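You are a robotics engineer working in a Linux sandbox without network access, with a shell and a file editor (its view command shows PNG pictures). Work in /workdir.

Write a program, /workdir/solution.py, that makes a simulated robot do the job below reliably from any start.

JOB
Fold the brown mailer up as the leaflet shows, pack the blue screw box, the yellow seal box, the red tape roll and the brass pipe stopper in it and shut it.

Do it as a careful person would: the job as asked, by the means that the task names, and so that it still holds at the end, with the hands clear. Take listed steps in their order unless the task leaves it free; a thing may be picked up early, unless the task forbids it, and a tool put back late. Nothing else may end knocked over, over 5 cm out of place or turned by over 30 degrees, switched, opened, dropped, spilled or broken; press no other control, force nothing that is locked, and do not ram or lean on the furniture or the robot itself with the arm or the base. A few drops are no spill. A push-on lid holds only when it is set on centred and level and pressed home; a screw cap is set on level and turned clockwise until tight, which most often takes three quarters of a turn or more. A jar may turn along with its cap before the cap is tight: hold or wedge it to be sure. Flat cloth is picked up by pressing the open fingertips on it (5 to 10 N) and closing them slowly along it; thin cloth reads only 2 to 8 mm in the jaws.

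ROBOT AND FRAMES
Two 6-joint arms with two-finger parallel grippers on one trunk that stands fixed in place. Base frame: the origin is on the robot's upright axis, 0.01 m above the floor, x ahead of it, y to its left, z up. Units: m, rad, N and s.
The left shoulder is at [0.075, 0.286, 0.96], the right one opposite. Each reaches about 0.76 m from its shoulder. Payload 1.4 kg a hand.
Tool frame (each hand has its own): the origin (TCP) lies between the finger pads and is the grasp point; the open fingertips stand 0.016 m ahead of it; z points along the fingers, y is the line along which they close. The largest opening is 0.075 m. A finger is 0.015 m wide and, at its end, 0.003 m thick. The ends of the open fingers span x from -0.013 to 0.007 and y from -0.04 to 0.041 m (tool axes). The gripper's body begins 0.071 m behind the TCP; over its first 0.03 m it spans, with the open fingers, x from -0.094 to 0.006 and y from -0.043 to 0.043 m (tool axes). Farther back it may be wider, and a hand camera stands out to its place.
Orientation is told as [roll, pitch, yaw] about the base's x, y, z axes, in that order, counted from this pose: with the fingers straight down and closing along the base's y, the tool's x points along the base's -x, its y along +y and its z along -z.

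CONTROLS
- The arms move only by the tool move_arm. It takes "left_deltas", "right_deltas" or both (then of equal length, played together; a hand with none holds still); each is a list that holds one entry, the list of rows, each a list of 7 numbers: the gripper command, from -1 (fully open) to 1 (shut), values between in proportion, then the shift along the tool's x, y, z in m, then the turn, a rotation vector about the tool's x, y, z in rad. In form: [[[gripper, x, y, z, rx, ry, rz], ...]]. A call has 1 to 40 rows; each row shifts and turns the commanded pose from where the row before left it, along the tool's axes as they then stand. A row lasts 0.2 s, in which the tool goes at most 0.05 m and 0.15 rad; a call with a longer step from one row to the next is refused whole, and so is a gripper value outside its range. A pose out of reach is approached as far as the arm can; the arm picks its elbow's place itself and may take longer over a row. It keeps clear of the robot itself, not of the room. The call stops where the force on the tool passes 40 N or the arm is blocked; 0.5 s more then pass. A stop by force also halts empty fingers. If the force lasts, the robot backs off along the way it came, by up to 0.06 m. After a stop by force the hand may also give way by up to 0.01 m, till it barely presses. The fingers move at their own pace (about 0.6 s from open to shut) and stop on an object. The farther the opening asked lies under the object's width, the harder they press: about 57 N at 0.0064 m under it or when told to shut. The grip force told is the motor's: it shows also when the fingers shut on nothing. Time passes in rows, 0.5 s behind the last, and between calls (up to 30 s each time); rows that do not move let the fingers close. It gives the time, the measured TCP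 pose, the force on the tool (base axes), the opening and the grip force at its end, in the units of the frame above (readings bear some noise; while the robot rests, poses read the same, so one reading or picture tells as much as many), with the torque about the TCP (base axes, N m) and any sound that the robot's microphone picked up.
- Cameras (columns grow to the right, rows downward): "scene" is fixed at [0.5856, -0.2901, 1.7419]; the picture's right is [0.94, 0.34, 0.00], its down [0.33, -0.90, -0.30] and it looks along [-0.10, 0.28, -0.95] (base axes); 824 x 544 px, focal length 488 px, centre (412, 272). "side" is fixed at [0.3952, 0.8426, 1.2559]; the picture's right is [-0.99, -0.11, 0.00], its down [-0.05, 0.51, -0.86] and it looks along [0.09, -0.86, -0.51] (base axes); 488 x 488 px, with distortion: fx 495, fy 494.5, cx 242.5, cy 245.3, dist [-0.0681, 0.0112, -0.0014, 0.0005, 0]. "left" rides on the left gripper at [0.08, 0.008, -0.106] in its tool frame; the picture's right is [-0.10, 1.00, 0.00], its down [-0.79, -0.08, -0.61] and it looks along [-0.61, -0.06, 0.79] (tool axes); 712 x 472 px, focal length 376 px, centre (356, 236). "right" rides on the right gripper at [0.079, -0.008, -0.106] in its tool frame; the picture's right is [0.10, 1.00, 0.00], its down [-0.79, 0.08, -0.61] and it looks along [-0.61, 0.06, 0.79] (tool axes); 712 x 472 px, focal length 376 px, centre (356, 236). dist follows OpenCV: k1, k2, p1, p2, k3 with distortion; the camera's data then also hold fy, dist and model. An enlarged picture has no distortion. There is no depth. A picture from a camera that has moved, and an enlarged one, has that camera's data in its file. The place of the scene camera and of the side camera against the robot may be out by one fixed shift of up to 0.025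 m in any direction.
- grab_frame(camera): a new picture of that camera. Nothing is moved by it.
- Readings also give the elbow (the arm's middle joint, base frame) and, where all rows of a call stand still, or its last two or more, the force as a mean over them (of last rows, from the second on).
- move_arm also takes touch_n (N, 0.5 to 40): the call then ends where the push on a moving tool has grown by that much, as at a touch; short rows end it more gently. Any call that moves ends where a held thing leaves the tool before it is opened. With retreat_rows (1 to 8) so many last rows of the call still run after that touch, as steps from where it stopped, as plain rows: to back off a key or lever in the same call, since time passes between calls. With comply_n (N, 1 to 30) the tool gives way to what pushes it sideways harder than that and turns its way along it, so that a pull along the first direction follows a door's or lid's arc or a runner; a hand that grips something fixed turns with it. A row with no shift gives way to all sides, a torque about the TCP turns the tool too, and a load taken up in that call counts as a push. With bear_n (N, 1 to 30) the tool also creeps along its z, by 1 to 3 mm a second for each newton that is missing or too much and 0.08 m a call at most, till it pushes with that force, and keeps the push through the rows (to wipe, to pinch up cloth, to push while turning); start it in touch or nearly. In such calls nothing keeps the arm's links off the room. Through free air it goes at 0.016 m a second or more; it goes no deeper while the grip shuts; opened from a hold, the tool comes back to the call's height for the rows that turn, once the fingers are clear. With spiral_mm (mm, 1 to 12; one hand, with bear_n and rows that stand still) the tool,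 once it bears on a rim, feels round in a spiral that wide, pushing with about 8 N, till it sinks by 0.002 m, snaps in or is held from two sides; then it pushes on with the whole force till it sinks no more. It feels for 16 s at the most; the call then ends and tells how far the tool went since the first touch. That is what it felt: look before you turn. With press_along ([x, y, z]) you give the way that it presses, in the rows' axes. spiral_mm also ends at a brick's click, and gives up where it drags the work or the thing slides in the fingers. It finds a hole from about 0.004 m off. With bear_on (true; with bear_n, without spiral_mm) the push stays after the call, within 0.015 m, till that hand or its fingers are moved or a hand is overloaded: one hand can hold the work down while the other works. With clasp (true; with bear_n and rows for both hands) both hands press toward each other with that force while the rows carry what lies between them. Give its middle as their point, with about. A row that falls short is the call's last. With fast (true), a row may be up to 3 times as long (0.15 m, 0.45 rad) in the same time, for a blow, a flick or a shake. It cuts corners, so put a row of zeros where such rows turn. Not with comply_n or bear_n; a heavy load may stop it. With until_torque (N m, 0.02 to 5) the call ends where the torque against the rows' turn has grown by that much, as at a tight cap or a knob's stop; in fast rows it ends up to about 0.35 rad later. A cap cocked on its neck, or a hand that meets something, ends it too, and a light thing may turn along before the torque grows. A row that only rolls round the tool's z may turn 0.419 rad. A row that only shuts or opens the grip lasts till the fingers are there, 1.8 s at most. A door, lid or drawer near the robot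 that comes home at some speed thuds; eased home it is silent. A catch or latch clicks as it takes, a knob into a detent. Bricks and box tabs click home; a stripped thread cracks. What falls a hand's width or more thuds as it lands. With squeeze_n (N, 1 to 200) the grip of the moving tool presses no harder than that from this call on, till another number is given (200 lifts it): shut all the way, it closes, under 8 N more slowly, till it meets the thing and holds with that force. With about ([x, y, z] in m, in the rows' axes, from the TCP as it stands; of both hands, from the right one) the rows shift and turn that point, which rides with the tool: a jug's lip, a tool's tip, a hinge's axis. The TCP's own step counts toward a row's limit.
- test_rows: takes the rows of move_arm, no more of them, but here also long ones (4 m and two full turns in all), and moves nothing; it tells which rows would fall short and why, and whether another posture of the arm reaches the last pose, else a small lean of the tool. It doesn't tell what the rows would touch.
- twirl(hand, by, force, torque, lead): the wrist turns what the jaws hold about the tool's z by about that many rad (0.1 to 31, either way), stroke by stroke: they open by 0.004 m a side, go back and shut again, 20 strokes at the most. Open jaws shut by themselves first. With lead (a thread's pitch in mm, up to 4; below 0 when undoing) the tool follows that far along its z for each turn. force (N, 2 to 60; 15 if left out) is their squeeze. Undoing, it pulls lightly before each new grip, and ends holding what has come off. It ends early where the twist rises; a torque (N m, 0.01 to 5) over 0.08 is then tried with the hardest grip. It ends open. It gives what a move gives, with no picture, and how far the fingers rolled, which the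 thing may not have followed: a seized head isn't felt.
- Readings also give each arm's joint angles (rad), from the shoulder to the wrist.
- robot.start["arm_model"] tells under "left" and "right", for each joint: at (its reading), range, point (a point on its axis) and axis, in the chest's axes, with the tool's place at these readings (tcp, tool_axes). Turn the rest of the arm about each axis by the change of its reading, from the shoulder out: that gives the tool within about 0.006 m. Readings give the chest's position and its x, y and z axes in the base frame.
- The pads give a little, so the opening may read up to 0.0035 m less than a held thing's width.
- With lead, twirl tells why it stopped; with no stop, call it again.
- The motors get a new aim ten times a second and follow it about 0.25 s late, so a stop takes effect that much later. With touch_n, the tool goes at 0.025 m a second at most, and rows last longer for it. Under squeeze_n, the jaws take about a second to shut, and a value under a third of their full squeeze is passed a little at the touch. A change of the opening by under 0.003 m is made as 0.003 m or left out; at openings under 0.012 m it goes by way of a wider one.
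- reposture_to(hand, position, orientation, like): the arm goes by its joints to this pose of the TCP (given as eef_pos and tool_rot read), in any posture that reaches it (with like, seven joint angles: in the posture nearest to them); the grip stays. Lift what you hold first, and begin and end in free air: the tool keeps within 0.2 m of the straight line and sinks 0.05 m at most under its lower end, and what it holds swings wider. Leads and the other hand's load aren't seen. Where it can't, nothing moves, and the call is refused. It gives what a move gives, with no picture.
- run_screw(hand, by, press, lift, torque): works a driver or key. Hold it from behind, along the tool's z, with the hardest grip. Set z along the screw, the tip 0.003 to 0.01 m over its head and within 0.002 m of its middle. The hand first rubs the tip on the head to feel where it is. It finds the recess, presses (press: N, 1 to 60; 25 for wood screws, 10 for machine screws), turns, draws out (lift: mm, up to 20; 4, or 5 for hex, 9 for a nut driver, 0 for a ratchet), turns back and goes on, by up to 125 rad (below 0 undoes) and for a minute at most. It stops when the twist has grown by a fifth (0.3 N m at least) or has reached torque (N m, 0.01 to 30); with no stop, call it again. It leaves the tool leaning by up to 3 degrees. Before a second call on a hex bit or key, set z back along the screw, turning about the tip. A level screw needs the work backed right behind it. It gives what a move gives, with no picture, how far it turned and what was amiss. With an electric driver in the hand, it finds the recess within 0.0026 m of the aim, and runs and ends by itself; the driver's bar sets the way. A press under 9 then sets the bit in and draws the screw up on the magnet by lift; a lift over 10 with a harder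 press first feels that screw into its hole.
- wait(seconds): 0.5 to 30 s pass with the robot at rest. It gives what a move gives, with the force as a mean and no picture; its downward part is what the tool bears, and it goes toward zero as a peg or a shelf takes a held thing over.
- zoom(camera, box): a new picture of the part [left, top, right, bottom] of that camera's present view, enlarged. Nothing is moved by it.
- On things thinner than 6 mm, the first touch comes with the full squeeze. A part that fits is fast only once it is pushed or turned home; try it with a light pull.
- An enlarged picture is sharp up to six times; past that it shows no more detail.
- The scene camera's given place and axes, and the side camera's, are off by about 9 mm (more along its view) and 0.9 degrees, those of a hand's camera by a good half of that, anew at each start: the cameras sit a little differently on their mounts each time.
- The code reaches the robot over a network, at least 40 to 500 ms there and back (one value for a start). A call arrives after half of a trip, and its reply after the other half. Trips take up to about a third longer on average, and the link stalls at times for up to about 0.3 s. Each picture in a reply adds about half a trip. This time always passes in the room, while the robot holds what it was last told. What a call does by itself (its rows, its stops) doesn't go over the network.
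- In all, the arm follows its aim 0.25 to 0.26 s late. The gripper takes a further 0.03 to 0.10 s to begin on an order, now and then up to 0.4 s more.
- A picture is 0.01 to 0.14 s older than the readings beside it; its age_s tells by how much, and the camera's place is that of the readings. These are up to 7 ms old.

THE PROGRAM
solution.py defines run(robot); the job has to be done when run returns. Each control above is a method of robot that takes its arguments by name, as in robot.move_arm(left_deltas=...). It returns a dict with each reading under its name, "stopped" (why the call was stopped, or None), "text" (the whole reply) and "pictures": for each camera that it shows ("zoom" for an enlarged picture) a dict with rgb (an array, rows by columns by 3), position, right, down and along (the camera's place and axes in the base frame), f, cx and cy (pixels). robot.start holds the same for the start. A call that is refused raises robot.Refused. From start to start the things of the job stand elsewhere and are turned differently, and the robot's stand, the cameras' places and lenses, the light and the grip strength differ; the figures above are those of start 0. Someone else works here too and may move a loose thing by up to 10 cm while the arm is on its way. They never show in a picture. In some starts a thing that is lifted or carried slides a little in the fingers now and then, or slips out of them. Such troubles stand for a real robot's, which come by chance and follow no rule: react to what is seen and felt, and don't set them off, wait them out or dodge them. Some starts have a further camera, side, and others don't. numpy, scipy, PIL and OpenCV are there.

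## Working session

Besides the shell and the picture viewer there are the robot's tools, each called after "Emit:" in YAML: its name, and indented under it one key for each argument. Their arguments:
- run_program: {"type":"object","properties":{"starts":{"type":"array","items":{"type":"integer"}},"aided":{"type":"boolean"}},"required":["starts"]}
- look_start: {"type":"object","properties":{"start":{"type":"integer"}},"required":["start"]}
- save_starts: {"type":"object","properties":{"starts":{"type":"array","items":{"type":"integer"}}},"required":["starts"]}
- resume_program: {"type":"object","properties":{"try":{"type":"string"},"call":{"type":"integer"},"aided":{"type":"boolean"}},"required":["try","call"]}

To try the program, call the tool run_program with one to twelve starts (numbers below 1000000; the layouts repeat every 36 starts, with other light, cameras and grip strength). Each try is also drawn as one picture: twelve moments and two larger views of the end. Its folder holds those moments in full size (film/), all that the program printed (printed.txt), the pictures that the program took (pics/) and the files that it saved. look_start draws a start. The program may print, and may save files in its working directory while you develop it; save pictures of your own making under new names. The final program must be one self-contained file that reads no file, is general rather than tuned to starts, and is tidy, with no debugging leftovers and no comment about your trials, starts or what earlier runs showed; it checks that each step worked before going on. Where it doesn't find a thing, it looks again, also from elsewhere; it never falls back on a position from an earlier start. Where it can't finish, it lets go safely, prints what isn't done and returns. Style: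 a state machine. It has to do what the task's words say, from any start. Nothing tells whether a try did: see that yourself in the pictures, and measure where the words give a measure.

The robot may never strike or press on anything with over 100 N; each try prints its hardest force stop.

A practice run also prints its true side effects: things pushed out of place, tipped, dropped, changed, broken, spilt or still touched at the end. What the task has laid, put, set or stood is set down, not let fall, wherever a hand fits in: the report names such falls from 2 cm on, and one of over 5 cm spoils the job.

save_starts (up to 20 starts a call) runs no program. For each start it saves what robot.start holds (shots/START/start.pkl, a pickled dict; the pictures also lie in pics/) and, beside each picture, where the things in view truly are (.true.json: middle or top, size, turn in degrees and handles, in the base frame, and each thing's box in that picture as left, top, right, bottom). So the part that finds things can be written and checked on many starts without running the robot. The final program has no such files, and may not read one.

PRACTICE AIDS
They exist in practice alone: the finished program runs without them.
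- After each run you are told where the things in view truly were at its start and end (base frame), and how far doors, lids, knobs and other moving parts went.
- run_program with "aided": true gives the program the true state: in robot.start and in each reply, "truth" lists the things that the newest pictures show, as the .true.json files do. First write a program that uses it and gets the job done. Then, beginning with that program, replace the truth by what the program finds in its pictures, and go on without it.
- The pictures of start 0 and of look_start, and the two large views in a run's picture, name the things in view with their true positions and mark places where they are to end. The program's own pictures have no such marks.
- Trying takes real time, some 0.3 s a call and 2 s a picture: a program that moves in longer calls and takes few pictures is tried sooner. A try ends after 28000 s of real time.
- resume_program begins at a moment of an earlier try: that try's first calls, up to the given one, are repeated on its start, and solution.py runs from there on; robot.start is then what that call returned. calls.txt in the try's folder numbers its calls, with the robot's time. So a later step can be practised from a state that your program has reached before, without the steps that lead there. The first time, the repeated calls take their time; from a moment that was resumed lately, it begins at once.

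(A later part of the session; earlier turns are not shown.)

```bash
cd /workdir && ls runs/107_start35 | head -50; ./sl 107_start35 stand_flaps 120 220
```

```text
calls.txt
film
film.png
log.txt
pics
printed.txt
r0.pkl
r0.png
r1.pkl
r1.png
r10.pkl
r10.png
r11.pkl
r11.png
r12.pkl
r12.png
r13.pkl
r13.png
r14.pkl
r14.png
r15.pkl
r15.png
r16.pkl
r16.png
r17.pkl
r17.png
r18.pkl
r18.png
r19.pkl
r19.png
r2.pkl
r2.png
r20.pkl
r20.png
r21.pkl
r21.png
r22.pkl
r22.png
r23.pkl
r23.png
r24.pkl
r24.png
r25.pkl
r25.png
r26.pkl
r26.png
r27.pkl
r27.png
r28.pkl
r28.png
== 204 stand_flaps
V25 c206 0.97/519 d -2 1 -2 0 | fw25 lbe27 liw23
choose left 1 14 -90 80 0 ease 0.17
S26 c213 bent fw25 lbe162 liw23 rbe26 @22 18 -4 y-4 t0
V27 c215 0.96/212 d 5 2 -1 -2 lbe=98/20 | fw25 lbe97 liw23 rbe26
V28 c217 0.97/508 d 1 0 1 0 | fw25 lbe97 liw23
bring 313 126 -54 -> 355 78 -44 0.19
slide 1 0.26 (array([-60., 175.]), -15) (array([130.,   0.]), -15)
V29 c232 0.98/559 d -11 -2 -0 -1 | fw24 lbe97 liw22
slide 1 0.26 (array([-60., 175.]), -15) (array([130.,   0.]), -15)
V30 c246 0.99/569 d 2 0 0 -0 | lbe97 liw22
choose left -1 7 55 -56 0 ease 0.20
S31 c253 bent fw146 lbe97 lfe-21 rbe26 rfe-21 riw23 @13 2 -4 y-3 t0
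V32 c255 0.89/156 d 2 -2 2 -0 fw=85/20 | fw86 lbe97 lfe-8 rbe26 rfe-8 riw23
V33 c257 0.92/602 d -3 1 -2 0 | fw86 lbe97 lfe-8 liw22
bring 355 76 -44 -> 325 126 -50 0.21
tow 1 left 0 0.42
V34 c265 0.94/590 d 3 -0 -0 0 | fw84 lbe97 lfe-8 liw22
choose left 1 28 90 80 0 ease 0.19
S35 c273 bent fw81 lbe97 rbe169 rfe-8 riw23 @3 15 -4 y-3 t0
V36 c275 0.91/149 d -20 1 0 -2 rbe=102/29 | fw81 lbe97 rbe101 rfe-8 riw23
== 275 crease_back_wall
V37 c278 0.94/580 d -2 1 -0 0 | fw81 lbe97 lfe-8 liw22 rbe101
choose left -1 -31 90 80 0 ease 0.15
V38 c286 0.88/568 d -3 18 0 -3 bw=38/13 | bw38 fw80 lbe96 lfe-8 liw22
== 286 turn_front_ears
V39 c287 0.88/569 d -0 0 -0 -0 | bw38 fw80 lbe96 lfe-8 liw22
bring 327 156 -54 -> 395 100 -84 1.00
tow 1 left 0 0.46
V40 c294 0.89/580 d 0 -1 -0 1 | fw85 lbe96 lfe-8 liw22
V41 c295 0.89/581 d 0 0 0 -0 | fw85 lbe96 lfe-8 liw22
choose left 1 -90 -90 -59 23 ease 0.15 | -1 40 125 5
S42 c304 swung fw88 lbe96 lfe159 rbe88 rfe-8 riw23 @10 19 -4 y-1 t0
V43 c306 0.82/276 d 1 -2 -0 0 lfe=95/14 | fw86 lbe96 lfe95 rbe88 rfe-8 riw23
V44 c310 0.90/584 d -0 1 1 0 | fw86 lbe96 lfe95 liw22
choose right -1 100 90 -58 23 ease 0.22 | -1 -20 -125 5
S45 c319 swung lbe96 lfe94 liw22 rbe88 rfe159 @10 19 -4 y-2 t0
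V46 c321 0.72/251 d -1 -2 0 -0 rfe=95/9 | fw86 lbe96 lfe94 liw22 rbe88 rfe94
V47 c325 0.92/579 d 1 1 -0 -0 fw=90/85 bw=35/12 | fw86 lbe96 lfe94 liw22
== 325 lock_right_wall
V48 c326 0.91/574 d -0 0 -0 -0 | fw86 lbe96 lfe94 liw22
choose left -1 -47 -90 80 0 ease 0.24 | -1 45 93 30 | -1 30 165 0
V49 c330 0.88/352 d 2 2 2 2 bw=82/5 | bw81 fw87 lbe87 lfe95 liw22 rbe88
V50 c332 0.87/367 d -0 1 -1 0 bw=78/6 | bw78 lbe87 lfe95 liw22 rbe88
V51 c334 0.87/379 d 0 -1 0 -0 bw=76/7 | bw76 lbe87 lfe95 liw22 rbe88
!! 334 the back wall does not come upright
   at lock_right_wall hold_back
S52 c335 failed bw76 lbe87 lfe95 liw22 rbe88 @11 20 -5 y-1 t0
== 338 lock_right_wall
V53 c339 0.41/253 d 1 6 -0 1 bw=6/11 row=-1/21 riw=17/19 | fw85 lbe87 lfe94 liw22
V54 c342 0.41/150 d 9 4 -1 1 bw=12/0 row=8/16 riw=30/0 | bw35 fw85 lbe87 lfe94 liw22 rbe88 rfe94
V55 c345 0.39/110 d 9 14 -1 1 bw=85/1 row=6/19 riw=28/28 | bw35 fw85 lbe87 lfe94 rbe88 rfe94 riw23
!! 345 the mailer is not to be seen
   at lock_right_wall review locate
S56 c346 failed fw85 lbe87 lfe94 liw22 @12 15 13 y-0 t19
== 346 lock_right_wall
V57 c347 0.41/250 d 1 6 -0 1 bw=6/11 row=-1/21 riw=17/18 | fw85 lbe87 lfe94 liw22
V58 c350 0.36/134 d 2 6 -1 1 bw=13/2 row=-10/14 riw=-5/0 | bw35 fw85 lbe87 lfe94 liw22 rbe88 rfe94
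V59 c353 0.40/113 d 7 15 -1 1 bw=52/0 row=7/19 riw=27/28 | bw35 fw85 lbe87 lfe94 rbe88 rfe94 riw23
!! 353 the mailer is not to be seen
   at lock_right_wall review locate
S60 c354 failed fw85 lbe87 lfe94 liw22 @12 15 13 y-0 t19
== 354 lock_right_wall
V61 c355 0.42/257 d 1 6 -0 1 bw=6/11 row=-1/21 riw=18/18 | fw85 lbe87 lfe94 liw22
V62 c358 0.34/127 d 1 6 -2 1 bw=14/2 row=18/10 riw=146/1 | bw35 fw85 lbe87 lfe94 liw22 rbe88 rfe94
V63 c361 0.42/116 d 1 13 -1 0 bw=91/2 row=4/20 riw=29/20 | bw35 fw85 lfe94 liw22 rbe88 rfe94 riw23
!! 361 the mailer is not to be seen
   at lock_right_wall review locate
S64 c362 failed fw85 lbe87 lfe94 liw22 @12 15 13 y-0 t19
```

View /workdir/runs/107_start35/film.png

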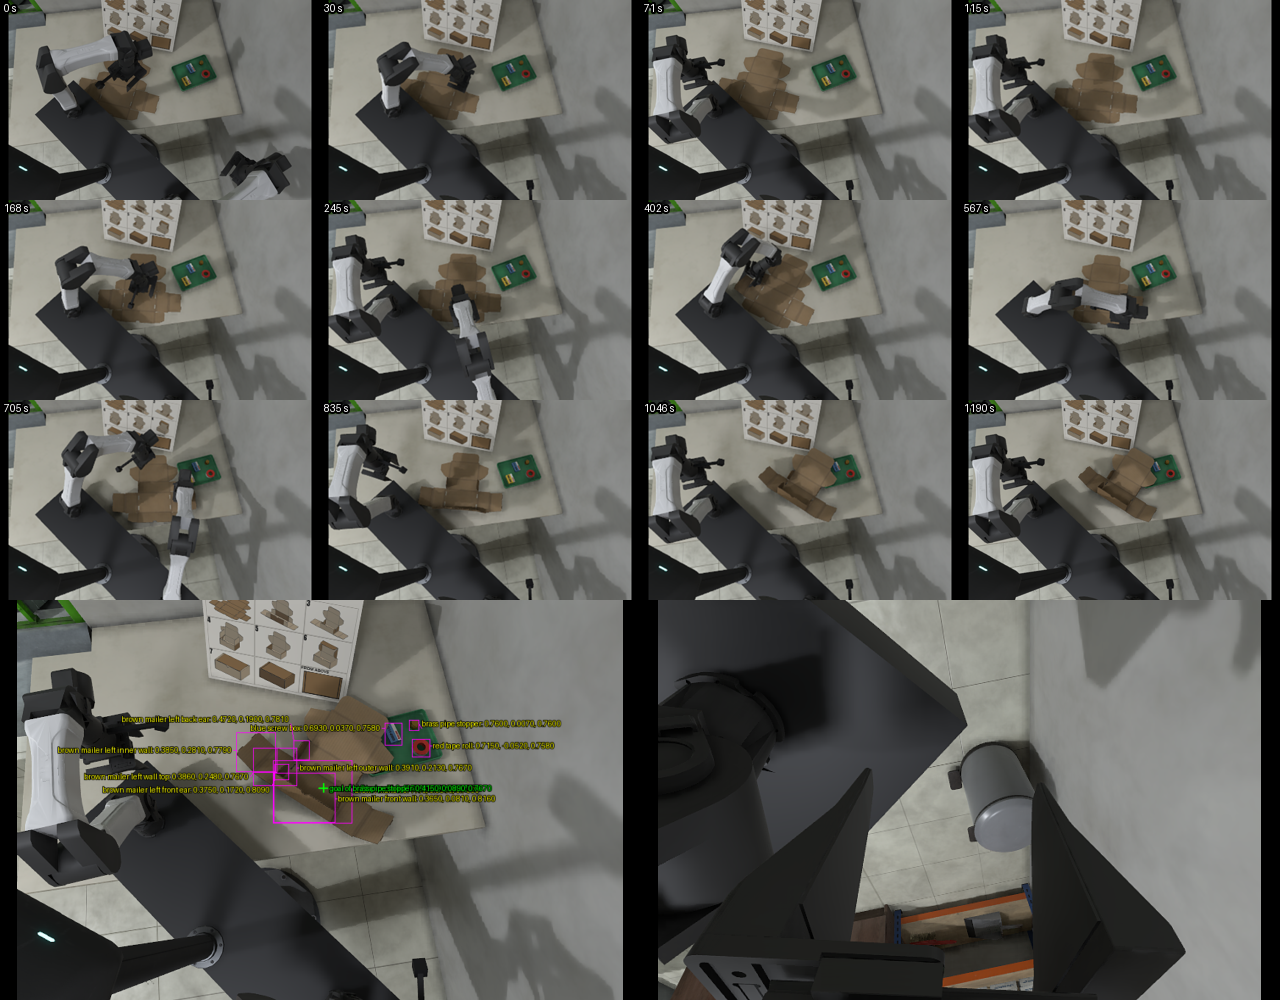

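```bash
cd /workdir && cat src/70_folding.py
```

```text
# ---------------------------------------------------------------- folding

CREASED = 78    # a wall that has been held at this angle stays half way up
UPRIGHT = 89    # a back wall that is turned farther pinches the side wall
WALL = 9.8      # thickness of a finished side wall


class Folder(Hands):
    """The ways in which one hand, or both, work the card."""

    def lift(self, name):
        """Stands on the parent with one finger, catches the flap's edge with the other and tips it up."""
        top, press, squeeze = (48, 20, 10) if 'ear' in name else (41, 23, 14) if 'inner' in name else (48, 23, 18)
        length, top = span(name), top - max(0, self.angles.get(name, 0)) * .8
        width = min(OPEN, length + 16)
        inner, flat = (length - width) * .58, -CARD / width / DEG
        jaws = self.choose(grips(name), lambda jaws: [jaws(0, OPEN, -1, inner, HOVER)] + [
            jaws(tilt, length, -1, 0, FACE, (0, -press)) for tilt in (0, top)], pitches=range(-30, 31, 10))
        self.travel(jaws.side, jaws(0, OPEN, -1, inner, HOVER))
        if not self.recognise(self.view(jaws.side)) or norm(jaws.tip(-1)[:2] - (inner, 0)) > 25:
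            raise Setback('the blank is not where it was')
        tilt = flat - .8
        jaws.land(tilt, width, -1, inner)
        for _ in range(3):
            jaws.move([jaws(tilt, width, -1, inner, FACE, (0, -press))], pace=8)
            jaws.trim[2] -= np.clip((jaws.force()[2] + press) / STIFFNESS, -3, 3)
            if abs(jaws.tilt() - flat) < .8:
                break
            tilt -= np.clip(jaws.tilt() - flat, -1, 1)
        jaws.move([jaws(tilt + more, length - inner, -1, inner, FACE, (0, -press), length + 2)
                   for more in (0, 0, .3, .6)], squeeze=squeeze)
        width = jaws.arm.width
        jaws.move([jaws(top * part, width + (length - 3 - width) * part, -1, inner + (width - length) * part,
                        FACE + part, (-.2 * squeeze * sin(top * part), -press), 0)
                   for part in np.r_[-.02, np.linspace(.02, 1, 12)]], squeeze=squeeze)
        self.dwell()
        width, inner, rest = jaws.arm.width, jaws.tip(-1)[0] - 1, rest_after(top) - 4
        if width > length - 12:
            back = [jaws(top + (rest - top) * part, width + (length + 3 - width) * part, -1, inner, FACE + 1,
                         (0, -press + (press - 3) * part)) for part in np.linspace(0, 1, 5)]
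            back += [jaws(rest, length + 6, -1, inner - 1, 4), jaws(rest / 2, OPEN, -1, inner - 7, 10)]
        else:
            back = [jaws(jaws.tilt(), width, -1, inner, 20)]
        jaws.move(back + [jaws(0, OPEN, -1, -10, HOVER + 10)])
        self.recognise(self.view(jaws.side), {name: range(0, 90, 4)})

    def pinching(self, jaws, name, tilt, depth=20, spare=7):
        """The steps that straddle a raised flap, and those that close on it, which turns it to 90 + tilt."""
        length, start = span(name), self.angles[name]
        depth = min(depth, (length * sin(start) - 1 - spare * abs(sin(tilt))) / cos(tilt))

        def closing(angle, push, more=None, deep=depth):
            width = min(OPEN, depth * np.tan((90 + tilt - angle) * DEG) + CARD)
            return jaws(tilt, width, 1, length * cos(angle) + deep * sin(tilt) + FACE,
                        length * sin(angle) - deep * cos(tilt), (0, -push),
                        min(OPEN, width + more) if more else 0).folding({name: angle})
        return ([closing(start, 0, 2 * spare + 10, -20), closing(start, 0, 2 * spare)],
                [closing(start, 0)] * 3 + [closing(start + (90 + tilt - start) * part ** 1.5, 3)
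                                           for part in np.linspace(.2, 1, 8)])

    def pinch(self, jaws, name, tilt):
        """Takes a raised flap by its faces; gives the grip's distance from the crease."""
        straddle, close = self.pinching(jaws, name, tilt)
        self.travel(jaws.side, straddle[0])
        jaws.move(straddle[1:])
        close = [step.moved(shift(z=np.clip(jaws.arm.force[2] / 5 - 1, 0, 3))) for step in close]     # off the table
        jaws.move(close, squeeze=25)
        jaws.move(close[-1:] * 2)
        jaws.expect()
        return jaws.tip()[2] / cos(tilt) - 5 * abs(sin(jaws.pitch))

    def bend(self, name, turned, top):
        """Pinches a raised flap whose parent lies on the table, turns it so far and pushes it on to top with one finger."""
        def pushing(jaws, radius, angle, tilt, width, share=1):
            along, back = np.array([cos(angle), sin(angle)]), np.array([sin(angle), -cos(angle)])
            force = -(back + .8 * sin(angle) * along) * share * moment(name, angle) / radius
            return jaws(tilt, width, 1, *radius * along + FACE * back, force).folding({name: angle})

        def onward(jaws, radius):
            return ([jaws.on_flap(angle, radius, 5).folding({name: angle}) for angle in np.linspace(90 + tilt, turned, 10)]
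                    + [pushing(jaws, radius, *part)
                       for part in np.linspace((turned, turned - 98, 13), (top, 8, 30), 12 * (top > turned))])

        def back(jaws, radius):
            if top > turned:
                return [*(pushing(jaws, radius, *part) for part in np.linspace((top, 8, 30, 1), (90, 8, 45, 0), 7)),
                        jaws(0, OPEN, 0, 0, span(name) + 25)]
            return [jaws.on_flap(angle, radius + out, 0, grip).folding({name: angle}) for angle, out, grip in (
                (top - 20, 0, 0), (top - 40, 0, 0), (98, 0, 0), (90, 0, 30), (90, 0, 60), (90, 45, OPEN))]

        def steps(jaws):
            return self.pinching(jaws, name, tilt)[0] + onward(jaws, span(name) - 18)[::3] + back(jaws, span(name) - 18)[-1:]
        tilt = max(-20, self.angles[name] - 90)
        jaws = self.choose(grips(name), steps, pitches=range(-42, 43, 7))
        radius = self.pinch(jaws, name, tilt)
        jaws.move(onward(jaws, radius), pace=8)
        self.dwell()
        self.see('bent')
        jaws.move(back(jaws, radius), pace=8)
        self.angles[name] = 88
        self.recognise(self.view(jaws.side), {name: range(16, 112, 4)})

    def swing_ear(self, side):
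        """Takes an ear of the standing front wall from above, turns it about its crease and leaves the wall upright."""
        name, down, top, rest = f'{side} front ear', SIGN[side], 160, 94

        def at(jaws, angle, wall, height=38, grip=0):
            step = jaws.on_flap(angle, 33, 0, grip, down * (23.5 - height)).folding({name: angle})
            return self.along(step, name, {'front wall': wall})

        def steps(jaws):
            first = self.angles[name]
            start = max(22, first)
            return [*(jaws(start - 90, CARD, 0, 34 * cos(first), 34 * sin(first), grip=50, y=down * (23.5 - height))
                      for height in (90, 38)),
                    *[at(jaws, start, 88)] * 3, *(at(jaws, angle, 89) for angle in np.linspace(start, top, 8)),
                    *(at(jaws, angle, 90.5) for angle in np.linspace(top, rest, 5)[1:]),
                    *[at(jaws, rest, 90.5, grip=30)] * 2, at(jaws, rest, 86, 90, OPEN)]
        jaws = self.choose([crease(name, self.angles)], steps, self.presser, pitches=down * np.arange(60, 121, 10))
        self.press(*jaws.partners)
        self.take(jaws, steps(jaws)[:5])
        jaws.move(steps(jaws)[5:13])
        self.dwell()
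        self.see('swung')
        jaws.expect()
        jaws.move(steps(jaws)[13:])
        self.angles.update({name: rest, 'front wall': 87})
        self.recognise(self.view(jaws.side), {name: range(40, 104, 4)})
        self.withdraw(other(jaws.side))

    def by_ear(self, jaws, angle, grip=0, push=0):
        """The step with the fingers on an ear of the back wall while that stands at this angle."""
        step = jaws(0, CARD, 0, 0, 24, grip=grip, y=7)
        return replace(self.along(step.folding({'back wall': 0}), 'back wall', {'back wall': angle}), force=-push * Z)

    def over_ear(self, jaws, angle):
        return self.by_ear(replace(jaws, pitch=15 - angle), angle).back(55, 60)

    def raise_back(self, sides, top, after, partner):
        """Chooses a hand to turn the back wall up to top by an ear and to make some steps after that; gives all its steps.

        One that holds the wall for a partner has to stay steep, above the front ear.
        """
        def steps(jaws):
            return [self.over_ear(jaws, start), self.by_ear(jaws, start, 44), *[self.by_ear(jaws, start)] * 3,
                    *(self.by_ear(jaws, angle, 0, 8) for angle in np.linspace(start, top, 8)), *after(jaws)]
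        start = self.angles.get('back wall', 0)
        jaws = self.choose([shift(*PANELS[f'{side} back ear'].pivot) for side in sides], steps, partner,
                           sides=sides, pitches=range(-51, -42 if partner else -26, 4))
        return jaws, steps(jaws)

    def crease_back(self):
        """Bends the back wall, so that it stays part way up; the open fingers then calm the base, or the lid tips it."""
        def after(jaws):
            return [self.by_ear(jaws, 66, 0, 3), self.by_ear(jaws, 44), *[self.by_ear(jaws, 44, 40)] * 2,
                    *(replace(jaws, pitch=15)(0, 44, 0, 0, z, (0, -push), y=y).folding({'back wall': 45})
                      for y, z, push in ((-25, 38, 0), (-52, 30, 0), (-64, 14, 0), *[(-64, FACE, 8)] * 8, (-64, 10, 0),
                                         (-64, 85, 0)))]
        jaws, path = self.raise_back(SIDES, 87, after, None)
        self.take(jaws, path[:5])
        jaws.move(path[5:13])
        self.dwell()
        jaws.expect()
        jaws.move(path[13:], pace=8)
        self.angles['back wall'] = 45

    def hold_back(self):
        """Holds the back wall upright with the left hand; gives the right hand's bearings for its side wall."""
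        jaws, path = self.raise_back(['left'], UPRIGHT, lambda jaws: [self.by_ear(jaws, UPRIGHT, 0, 17)], self.side_hands)
        self.take(jaws, path[:5])
        path = path[5:]
        for _ in range(3):
            jaws.move(path)
            self.angles['back wall'] = UPRIGHT
            self.recognise(self.overhead(apply(self.place, (0, 50, 80)), 220), {'back wall': range(76, 101, 2)})
            if abs(self.angles['back wall'] - UPRIGHT) < 2:
                return jaws.partners
            self.angles['back wall'] = np.clip(self.angles['back wall'], UPRIGHT - 6, UPRIGHT + 6)
            path = [self.along(path[-1].folding({}), 'back wall', {'back wall': UPRIGHT})]
        raise Setback('the back wall does not come upright')

    def raised(self, jaws, angle, force):
        """The step that holds a side flap by its inner wall with its outer wall at this angle."""
        inner, outer = f'{jaws.side} inner wall', f'{jaws.side} outer wall'
        pinched = self.pinching(jaws, inner, -25)[1][-1]
        step = self.along(pinched, inner, {outer: angle, inner: np.interp(angle, (0, CREASED), (65, 12))})
        return replace(step, force=jaws.frame[:3, :3] @ [-sin(angle), 0, cos(angle)] * force)

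    def raising(self, jaws):
        return (self.pinching(jaws, f'{jaws.side} inner wall', -25)[0]
                + [self.raised(jaws, angle, 1 + angle / 45) for angle in np.linspace(13, CREASED, 6)])

    def rolling(self, jaws):
        """The steps that roll a side flap over the ears between the open fingers."""
        def folded(angle, radius, tilt):
            """The inner wall lies at this angle to the table."""
            x, z = -7 + radius * cos(angle) + FACE * sin(angle), 67 + radius * sin(angle) - FACE * cos(angle)
            return jaws(tilt, (FACE - x) / cos(tilt), -1, x, z, (-4, -4)).folding(
                {outer: 90, top: (angle - 90) / 2, inner: (angle - 90) / 2})
        outer, top, inner = (f'{jaws.side} {part}' for part in ('outer wall', 'wall top', 'inner wall'))
        return [jaws(-40, OPEN, -1, 90, 88),
                jaws(-40, OPEN, -1, 40, 93, (-2, 0)).folding({outer: 60, inner: 35}),
                jaws(-40, OPEN, -1, -8, 97, (-2, 0)).folding({outer: 80, top: 10, inner: 40}),
                jaws(-40, 60, -1, -27, 86, (-2, -2)).folding({outer: 90, top: 20, inner: 45}),
                *(folded(*stage) for stage in ((180, 24, -40), (205, 24, -40), (225, 28, -36), (240, 35, -26),
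                                               (250, 42, -14), (260, 44, -7), (270, 45, -3)))]

    def side_hands(self, holder, holding):
        """The other hand's best bearings to roll the flap on its side and, if that still lies flat, to raise it."""
        side = other(holder)
        work = [(crease(f'{side} outer wall', along=SIGN[side] * 30), self.rolling, (39, 42, 45))]
        if self.angles.get(f'{side} outer wall', 0) < 25:
            work.append((crease(f'{side} inner wall'), self.raising, (10, 20, 25, 30, 35, 40)))
        return [self.options([frame], lambda jaws: [step.folding({**step.angles, 'back wall': 90}) for step in steps(jaws)],
                             [side], SIGN[side] * np.array(pitches), beside=self.sweep(holder, holding[-1:]))[0]
                for frame, steps, pitches in work]

    def raise_side(self, jaws):
        """Takes a side flap by its inner wall and creases its outer wall, while the other hand holds the box."""
        self.pinch(jaws, f'{jaws.side} inner wall', -25)
        jaws.move(self.raising(jaws)[2:], pace=8)
        self.see('raised', (0, 0, 0), 160)
        jaws.expect()
        self.dwell()
        last = self.raised(jaws, 47, 0)
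        jaws.move([self.raised(jaws, 62, 2), last] + [replace(last, width=40)] * 2 + [last.back(45, OPEN)])
        self.angles.update({f'{jaws.side} outer wall': 45, f'{jaws.side} inner wall': 25})

    def roll(self, jaws):
        """Rolls a creased side flap over the ears and locks it."""
        side, path = jaws.side, self.rolling(jaws)
        self.travel(side, path[0])
        if self.angles[f'{side} outer wall'] < 80:
            self.heard = ''
        jaws.move(path[1:], pace=6, spin=3)
        self.see('roll', (SIGN[side] * 60, 0, 30), 130)
        self.angles.update(path[-1].angles)
        for _ in range(4):      # the tabs ride up on the base only while the fingers ease off
            if jaws.arm.width < 12.5:
                break
            jaws.move([jaws(2, jaws.arm.width + 7, 1, FACE + 2, 24)] * 2 + [jaws(-6, 9, 1, FACE, 25, (-3, 0))] * 3)
            self.see('pump', (SIGN[side] * 60, 0, 30), 130)
        self.press_tabs(jaws)
        self.angles.update(dict.fromkeys([*path[-1].angles, f'{side} front ear', f'{side} back ear', 'front wall',
                                          'back wall'], 90))

    def press_tabs(self, jaws):
        """Presses on a rolled wall with the palm, at first while the inner fingertip holds its tabs over their slots."""
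        def press(width, tilt, most, clicks=np.inf):
            jaws.move([jaws.palming(width, point, 8, part * tilt) for part in (0, 0, 1, 1)], spin=2)
            for push in (18, 24, 27, 30, 33, 36):
                jaws.move([jaws.palming(width, point, push, tilt)] * 7)
                self.see(f'press {tilt} {push} {jaws.palm()} {jaws.force()}', (SIGN[jaws.side] * 88, 0, 40), 30)
                if norm(jaws.force()) > most or self.heard.count('click') >= clicks:
                    break
            return self.heard.count('click') >= clicks
        jaws.move([jaws.palming(0, (-3.5, jaws.palm()[1], z), push) for z, push in ((76, 4), (70, 10))],
                  pace=5, spin=3, squeeze=6)
        point = jaws.palm()
        if not any(press(14, tilt, 31, clicks=2) for tilt in (10, 12, 8, 14)):
            raise Setback('the tabs did not click home')
        press(36, 5, 26)
        jaws.move([jaws.palming(36, point, 8)])

    def hold_wall(self):
        """Holds the box down by its finished right wall; gives the left hand's bearings for the other wall."""
        def steps(jaws):
            return [jaws(0, WALL, 0, CARD / 2 - WALL / 2, z, (0, -push), grip)
                    for z, push, grip in ((95, 0, 50), (35, 0, 44), *[(35, 0, 0)] * 3, (35, 15, 0))]
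        jaws = self.choose([crease('right outer wall', along=10)], steps, self.side_hands, sides=['right'], pitches=(33, 39, 45))
        self.take(jaws, steps(jaws), WALL)
        return jaws.partners

    def steadying(self, jaws):
        return [jaws.on_flap(90, *part) for part in ((95, 0, 50), (40, 0, 44), *[(40, 0, 0)] * 3, (40, 10, 0))]

    def steadier(self, side, steps):
        """The best bearing of a hand to hold the box by its front wall while the one on this side makes its steps."""
        return self.options(grips('front wall'), self.steadying, [other(side)], range(-30, 31, 10),
                            beside=self.sweep(side, steps))[:1]

    def steady(self, jaws):
        self.take(jaws, self.steadying(jaws))
        self.place = self.place @ shift(y=-jaws.tip()[0])

    def crease_tuck(self):
        """Pinches the tuck of the standing lid and bends it over, while the other hand holds the box."""
        def steps(jaws):
            parts = [(first, 85, 0, 50), (first, 32, 0, 44), *[(first, 32, 0, 0)] * 3,
                     *((angle, 32, moment('tuck', angle, first) / span('lid'), 0) for angle in np.linspace(first, top, 9)),
                     (60, 32, 1, 0), (rest, 32, 0, 0), *[(rest, 32, 0, 40)] * 2, (rest, 85, 0, 44)]
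            return [jaws.on_flap(*part).folding({'tuck': part[0]}) for part in parts]
        first, top, rest = self.angles.get('tuck', 0), 76, 43
        jaws = self.choose([crease('tuck', self.angles, along) for along in (-45, 0, 45)], steps, self.steadier,
                           pitches=(-62, -54, -46, -38, 38, 46, 54, 62))
        self.steady(*jaws.partners)
        self.take(jaws, steps(jaws)[:5])
        jaws.move(steps(jaws)[5:14])
        self.dwell()
        self.see('tuck', (0, 20, 120), 130)
        jaws.expect()
        jaws.move(steps(jaws)[14:])
        self.angles['tuck'] = rest
        self.park(jaws.side)
        self.release(other(jaws.side), 40)

    def fold_wing(self, side, last):
        """Pushes a wing of the standing lid round and clamps it against the lid, while the other hand holds the box.

        After the last wing that other hand has to reach the tuck.
        """
        name, sign, first = f'{side} wing', SIGN[side], self.angles.get(f'{side} wing', 0)

        def steps(jaws):
            return [jaws.sweeping(name, first - 50, 0, 45), jaws.sweeping(name, first - 50, 0, 12),
                    *(jaws.sweeping(name, angle) for angle in np.linspace(first, 160, 17)),
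                    *[jaws.sweeping(name, 170, grip=0)] * 3]

        def partner(side, path):
            return self.steadier(side, path) + (self.lid_hands(side, path[-1])[:1] if last else [])
        jaws = self.choose([crease(name, self.angles, -sign * 22)], lambda jaws: steps(jaws)[::3], partner, sides=[side],
                           pitches=[-sign * pitch for pitch in (42, 48, 54)], flips=[sign])
        self.steady(jaws.partners[0])
        self.travel(side, steps(jaws)[0])
        jaws.move(steps(jaws)[1:], pace=8, spin=4, squeeze=25)
        self.see('sweep', (sign * 50, 20, 90), 130)
        jaws.expect(3 * CARD)
        self.angles[name] = 172
        self.dwell()
        return jaws

    def free_wing(self, jaws):
        name = f'{jaws.side} wing'
        self.angles[name] = rest_after(self.angles[name])
        jaws.move([*(jaws.sweeping(name, angle) for angle in (160, 140, 120, 95)),
                   jaws.sweeping(name, 80, 0), jaws.sweeping(name, 80, 0, 45)], pace=8)

    def tucking(self, jaws):
        first = self.angles.get('tuck', 0)
        return [jaws.sweeping('tuck', first - 45, 0, 25), jaws.sweeping('tuck', first - 45, 0, 8),
                *(jaws.sweeping('tuck', angle, radius=34, lean=np.interp(angle, (45, 100), (0, 30)), grip=grip)
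                  for angle, grip in np.linspace((first, 25 + first / 2), (112, 52), 13))]

    def lowering(self, jaws, held):
        def at(step, lid, push):
            return replace(self.along(step.folding({'tuck': 105}), 'lid', {'lid': lid}), force=-push * Z)
        deep = apply(inv(jaws.frame) @ held.pose, jaws.arm.tip + Y * jaws.flip * held.width / 2)[0] - 3
        return [*(at(held, lid, 3) for lid in np.linspace(0, 66, 9)),
                *(at(jaws(tilt, width, 1, deep, -FACE), lid, push) for tilt, width, lid, push in (
                    (-132, held.width + 6, 66, 4), (-145, 58, 66, 4), (-160, 72, 69, 4), (-168, 72, 76, 6),
                    (-175, 72, 83, 7), (-178, 72, 87, 9)))]

    def lid_hands(self, side, clamping):
        """The bearings of the hand that shuts the lid while the one on this side clamps it."""
        return self.options([crease('tuck', self.angles, SIGN[side] * 25)],
                            lambda jaws: self.tucking(jaws)[::2] + self.lowering(jaws, self.tucking(jaws)[-1])[::2],
                            [other(side)], [-SIGN[side] * pitch for pitch in (28, 36, 44)], beside=self.sweep(side, [clamping]))

    def shut_lid(self, clamp):
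        """While one hand clamps the lid, the other folds the tuck down on a wing; then it leads the lid down by that fold."""
        jaws = clamp.partners[1]
        self.p('tuck', jaws.flip, jaws.pitch, fm(jaws.ease,2))
        path = self.tucking(jaws)
        self.travel(jaws.side, path[0])
        jaws.move(path[1:], pace=8)
        jaws.move([replace(path[-1], width=0)], squeeze=16)
        self.see('V', (0, 20, 120), 130)
        jaws.expect(42, 14)
        held = Step(jaws.arm.pose(), jaws.arm.width - 2)
        jaws.move([replace(held, force=-5 * Z)])
        self.free_wing(clamp)
        path = self.lowering(jaws, held)
        jaws.move(path[:7], pace=15, spin=8)
        lag = path[6].pose[:3, 3] - jaws.arm.pose()[:3, 3]
        self.see(f'lower {lag}', (0, 0, 90), 130)
        jaws.move([step.moved(shift(*lag)) for step in path[7:]], pace=15, spin=8)
        self.see('lower', (0, 0, 90), 130)
        self.angles.update({'lid': 88, 'tuck': 90})
        self.withdraw(jaws.side)

    def press_lid(self):
        """Presses the lid down; tells whether it has come level with the walls."""
        jaws = self.choose([shift(0, -30, span('back wall'))], self.pressing, pitches=range(-30, 31, 15))
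        self.travel(jaws.side, self.pressing(jaws)[0])
        jaws.move([jaws(0, 60, 0, 0, -1, (0, -push)) for push in (0, 14)], pace=6)
        self.dwell(10)
        home = jaws.tip()[2] < 3
        self.see(f'home {jaws.tip()} {jaws.force()}')
        self.withdraw(jaws.side)
        return home
```

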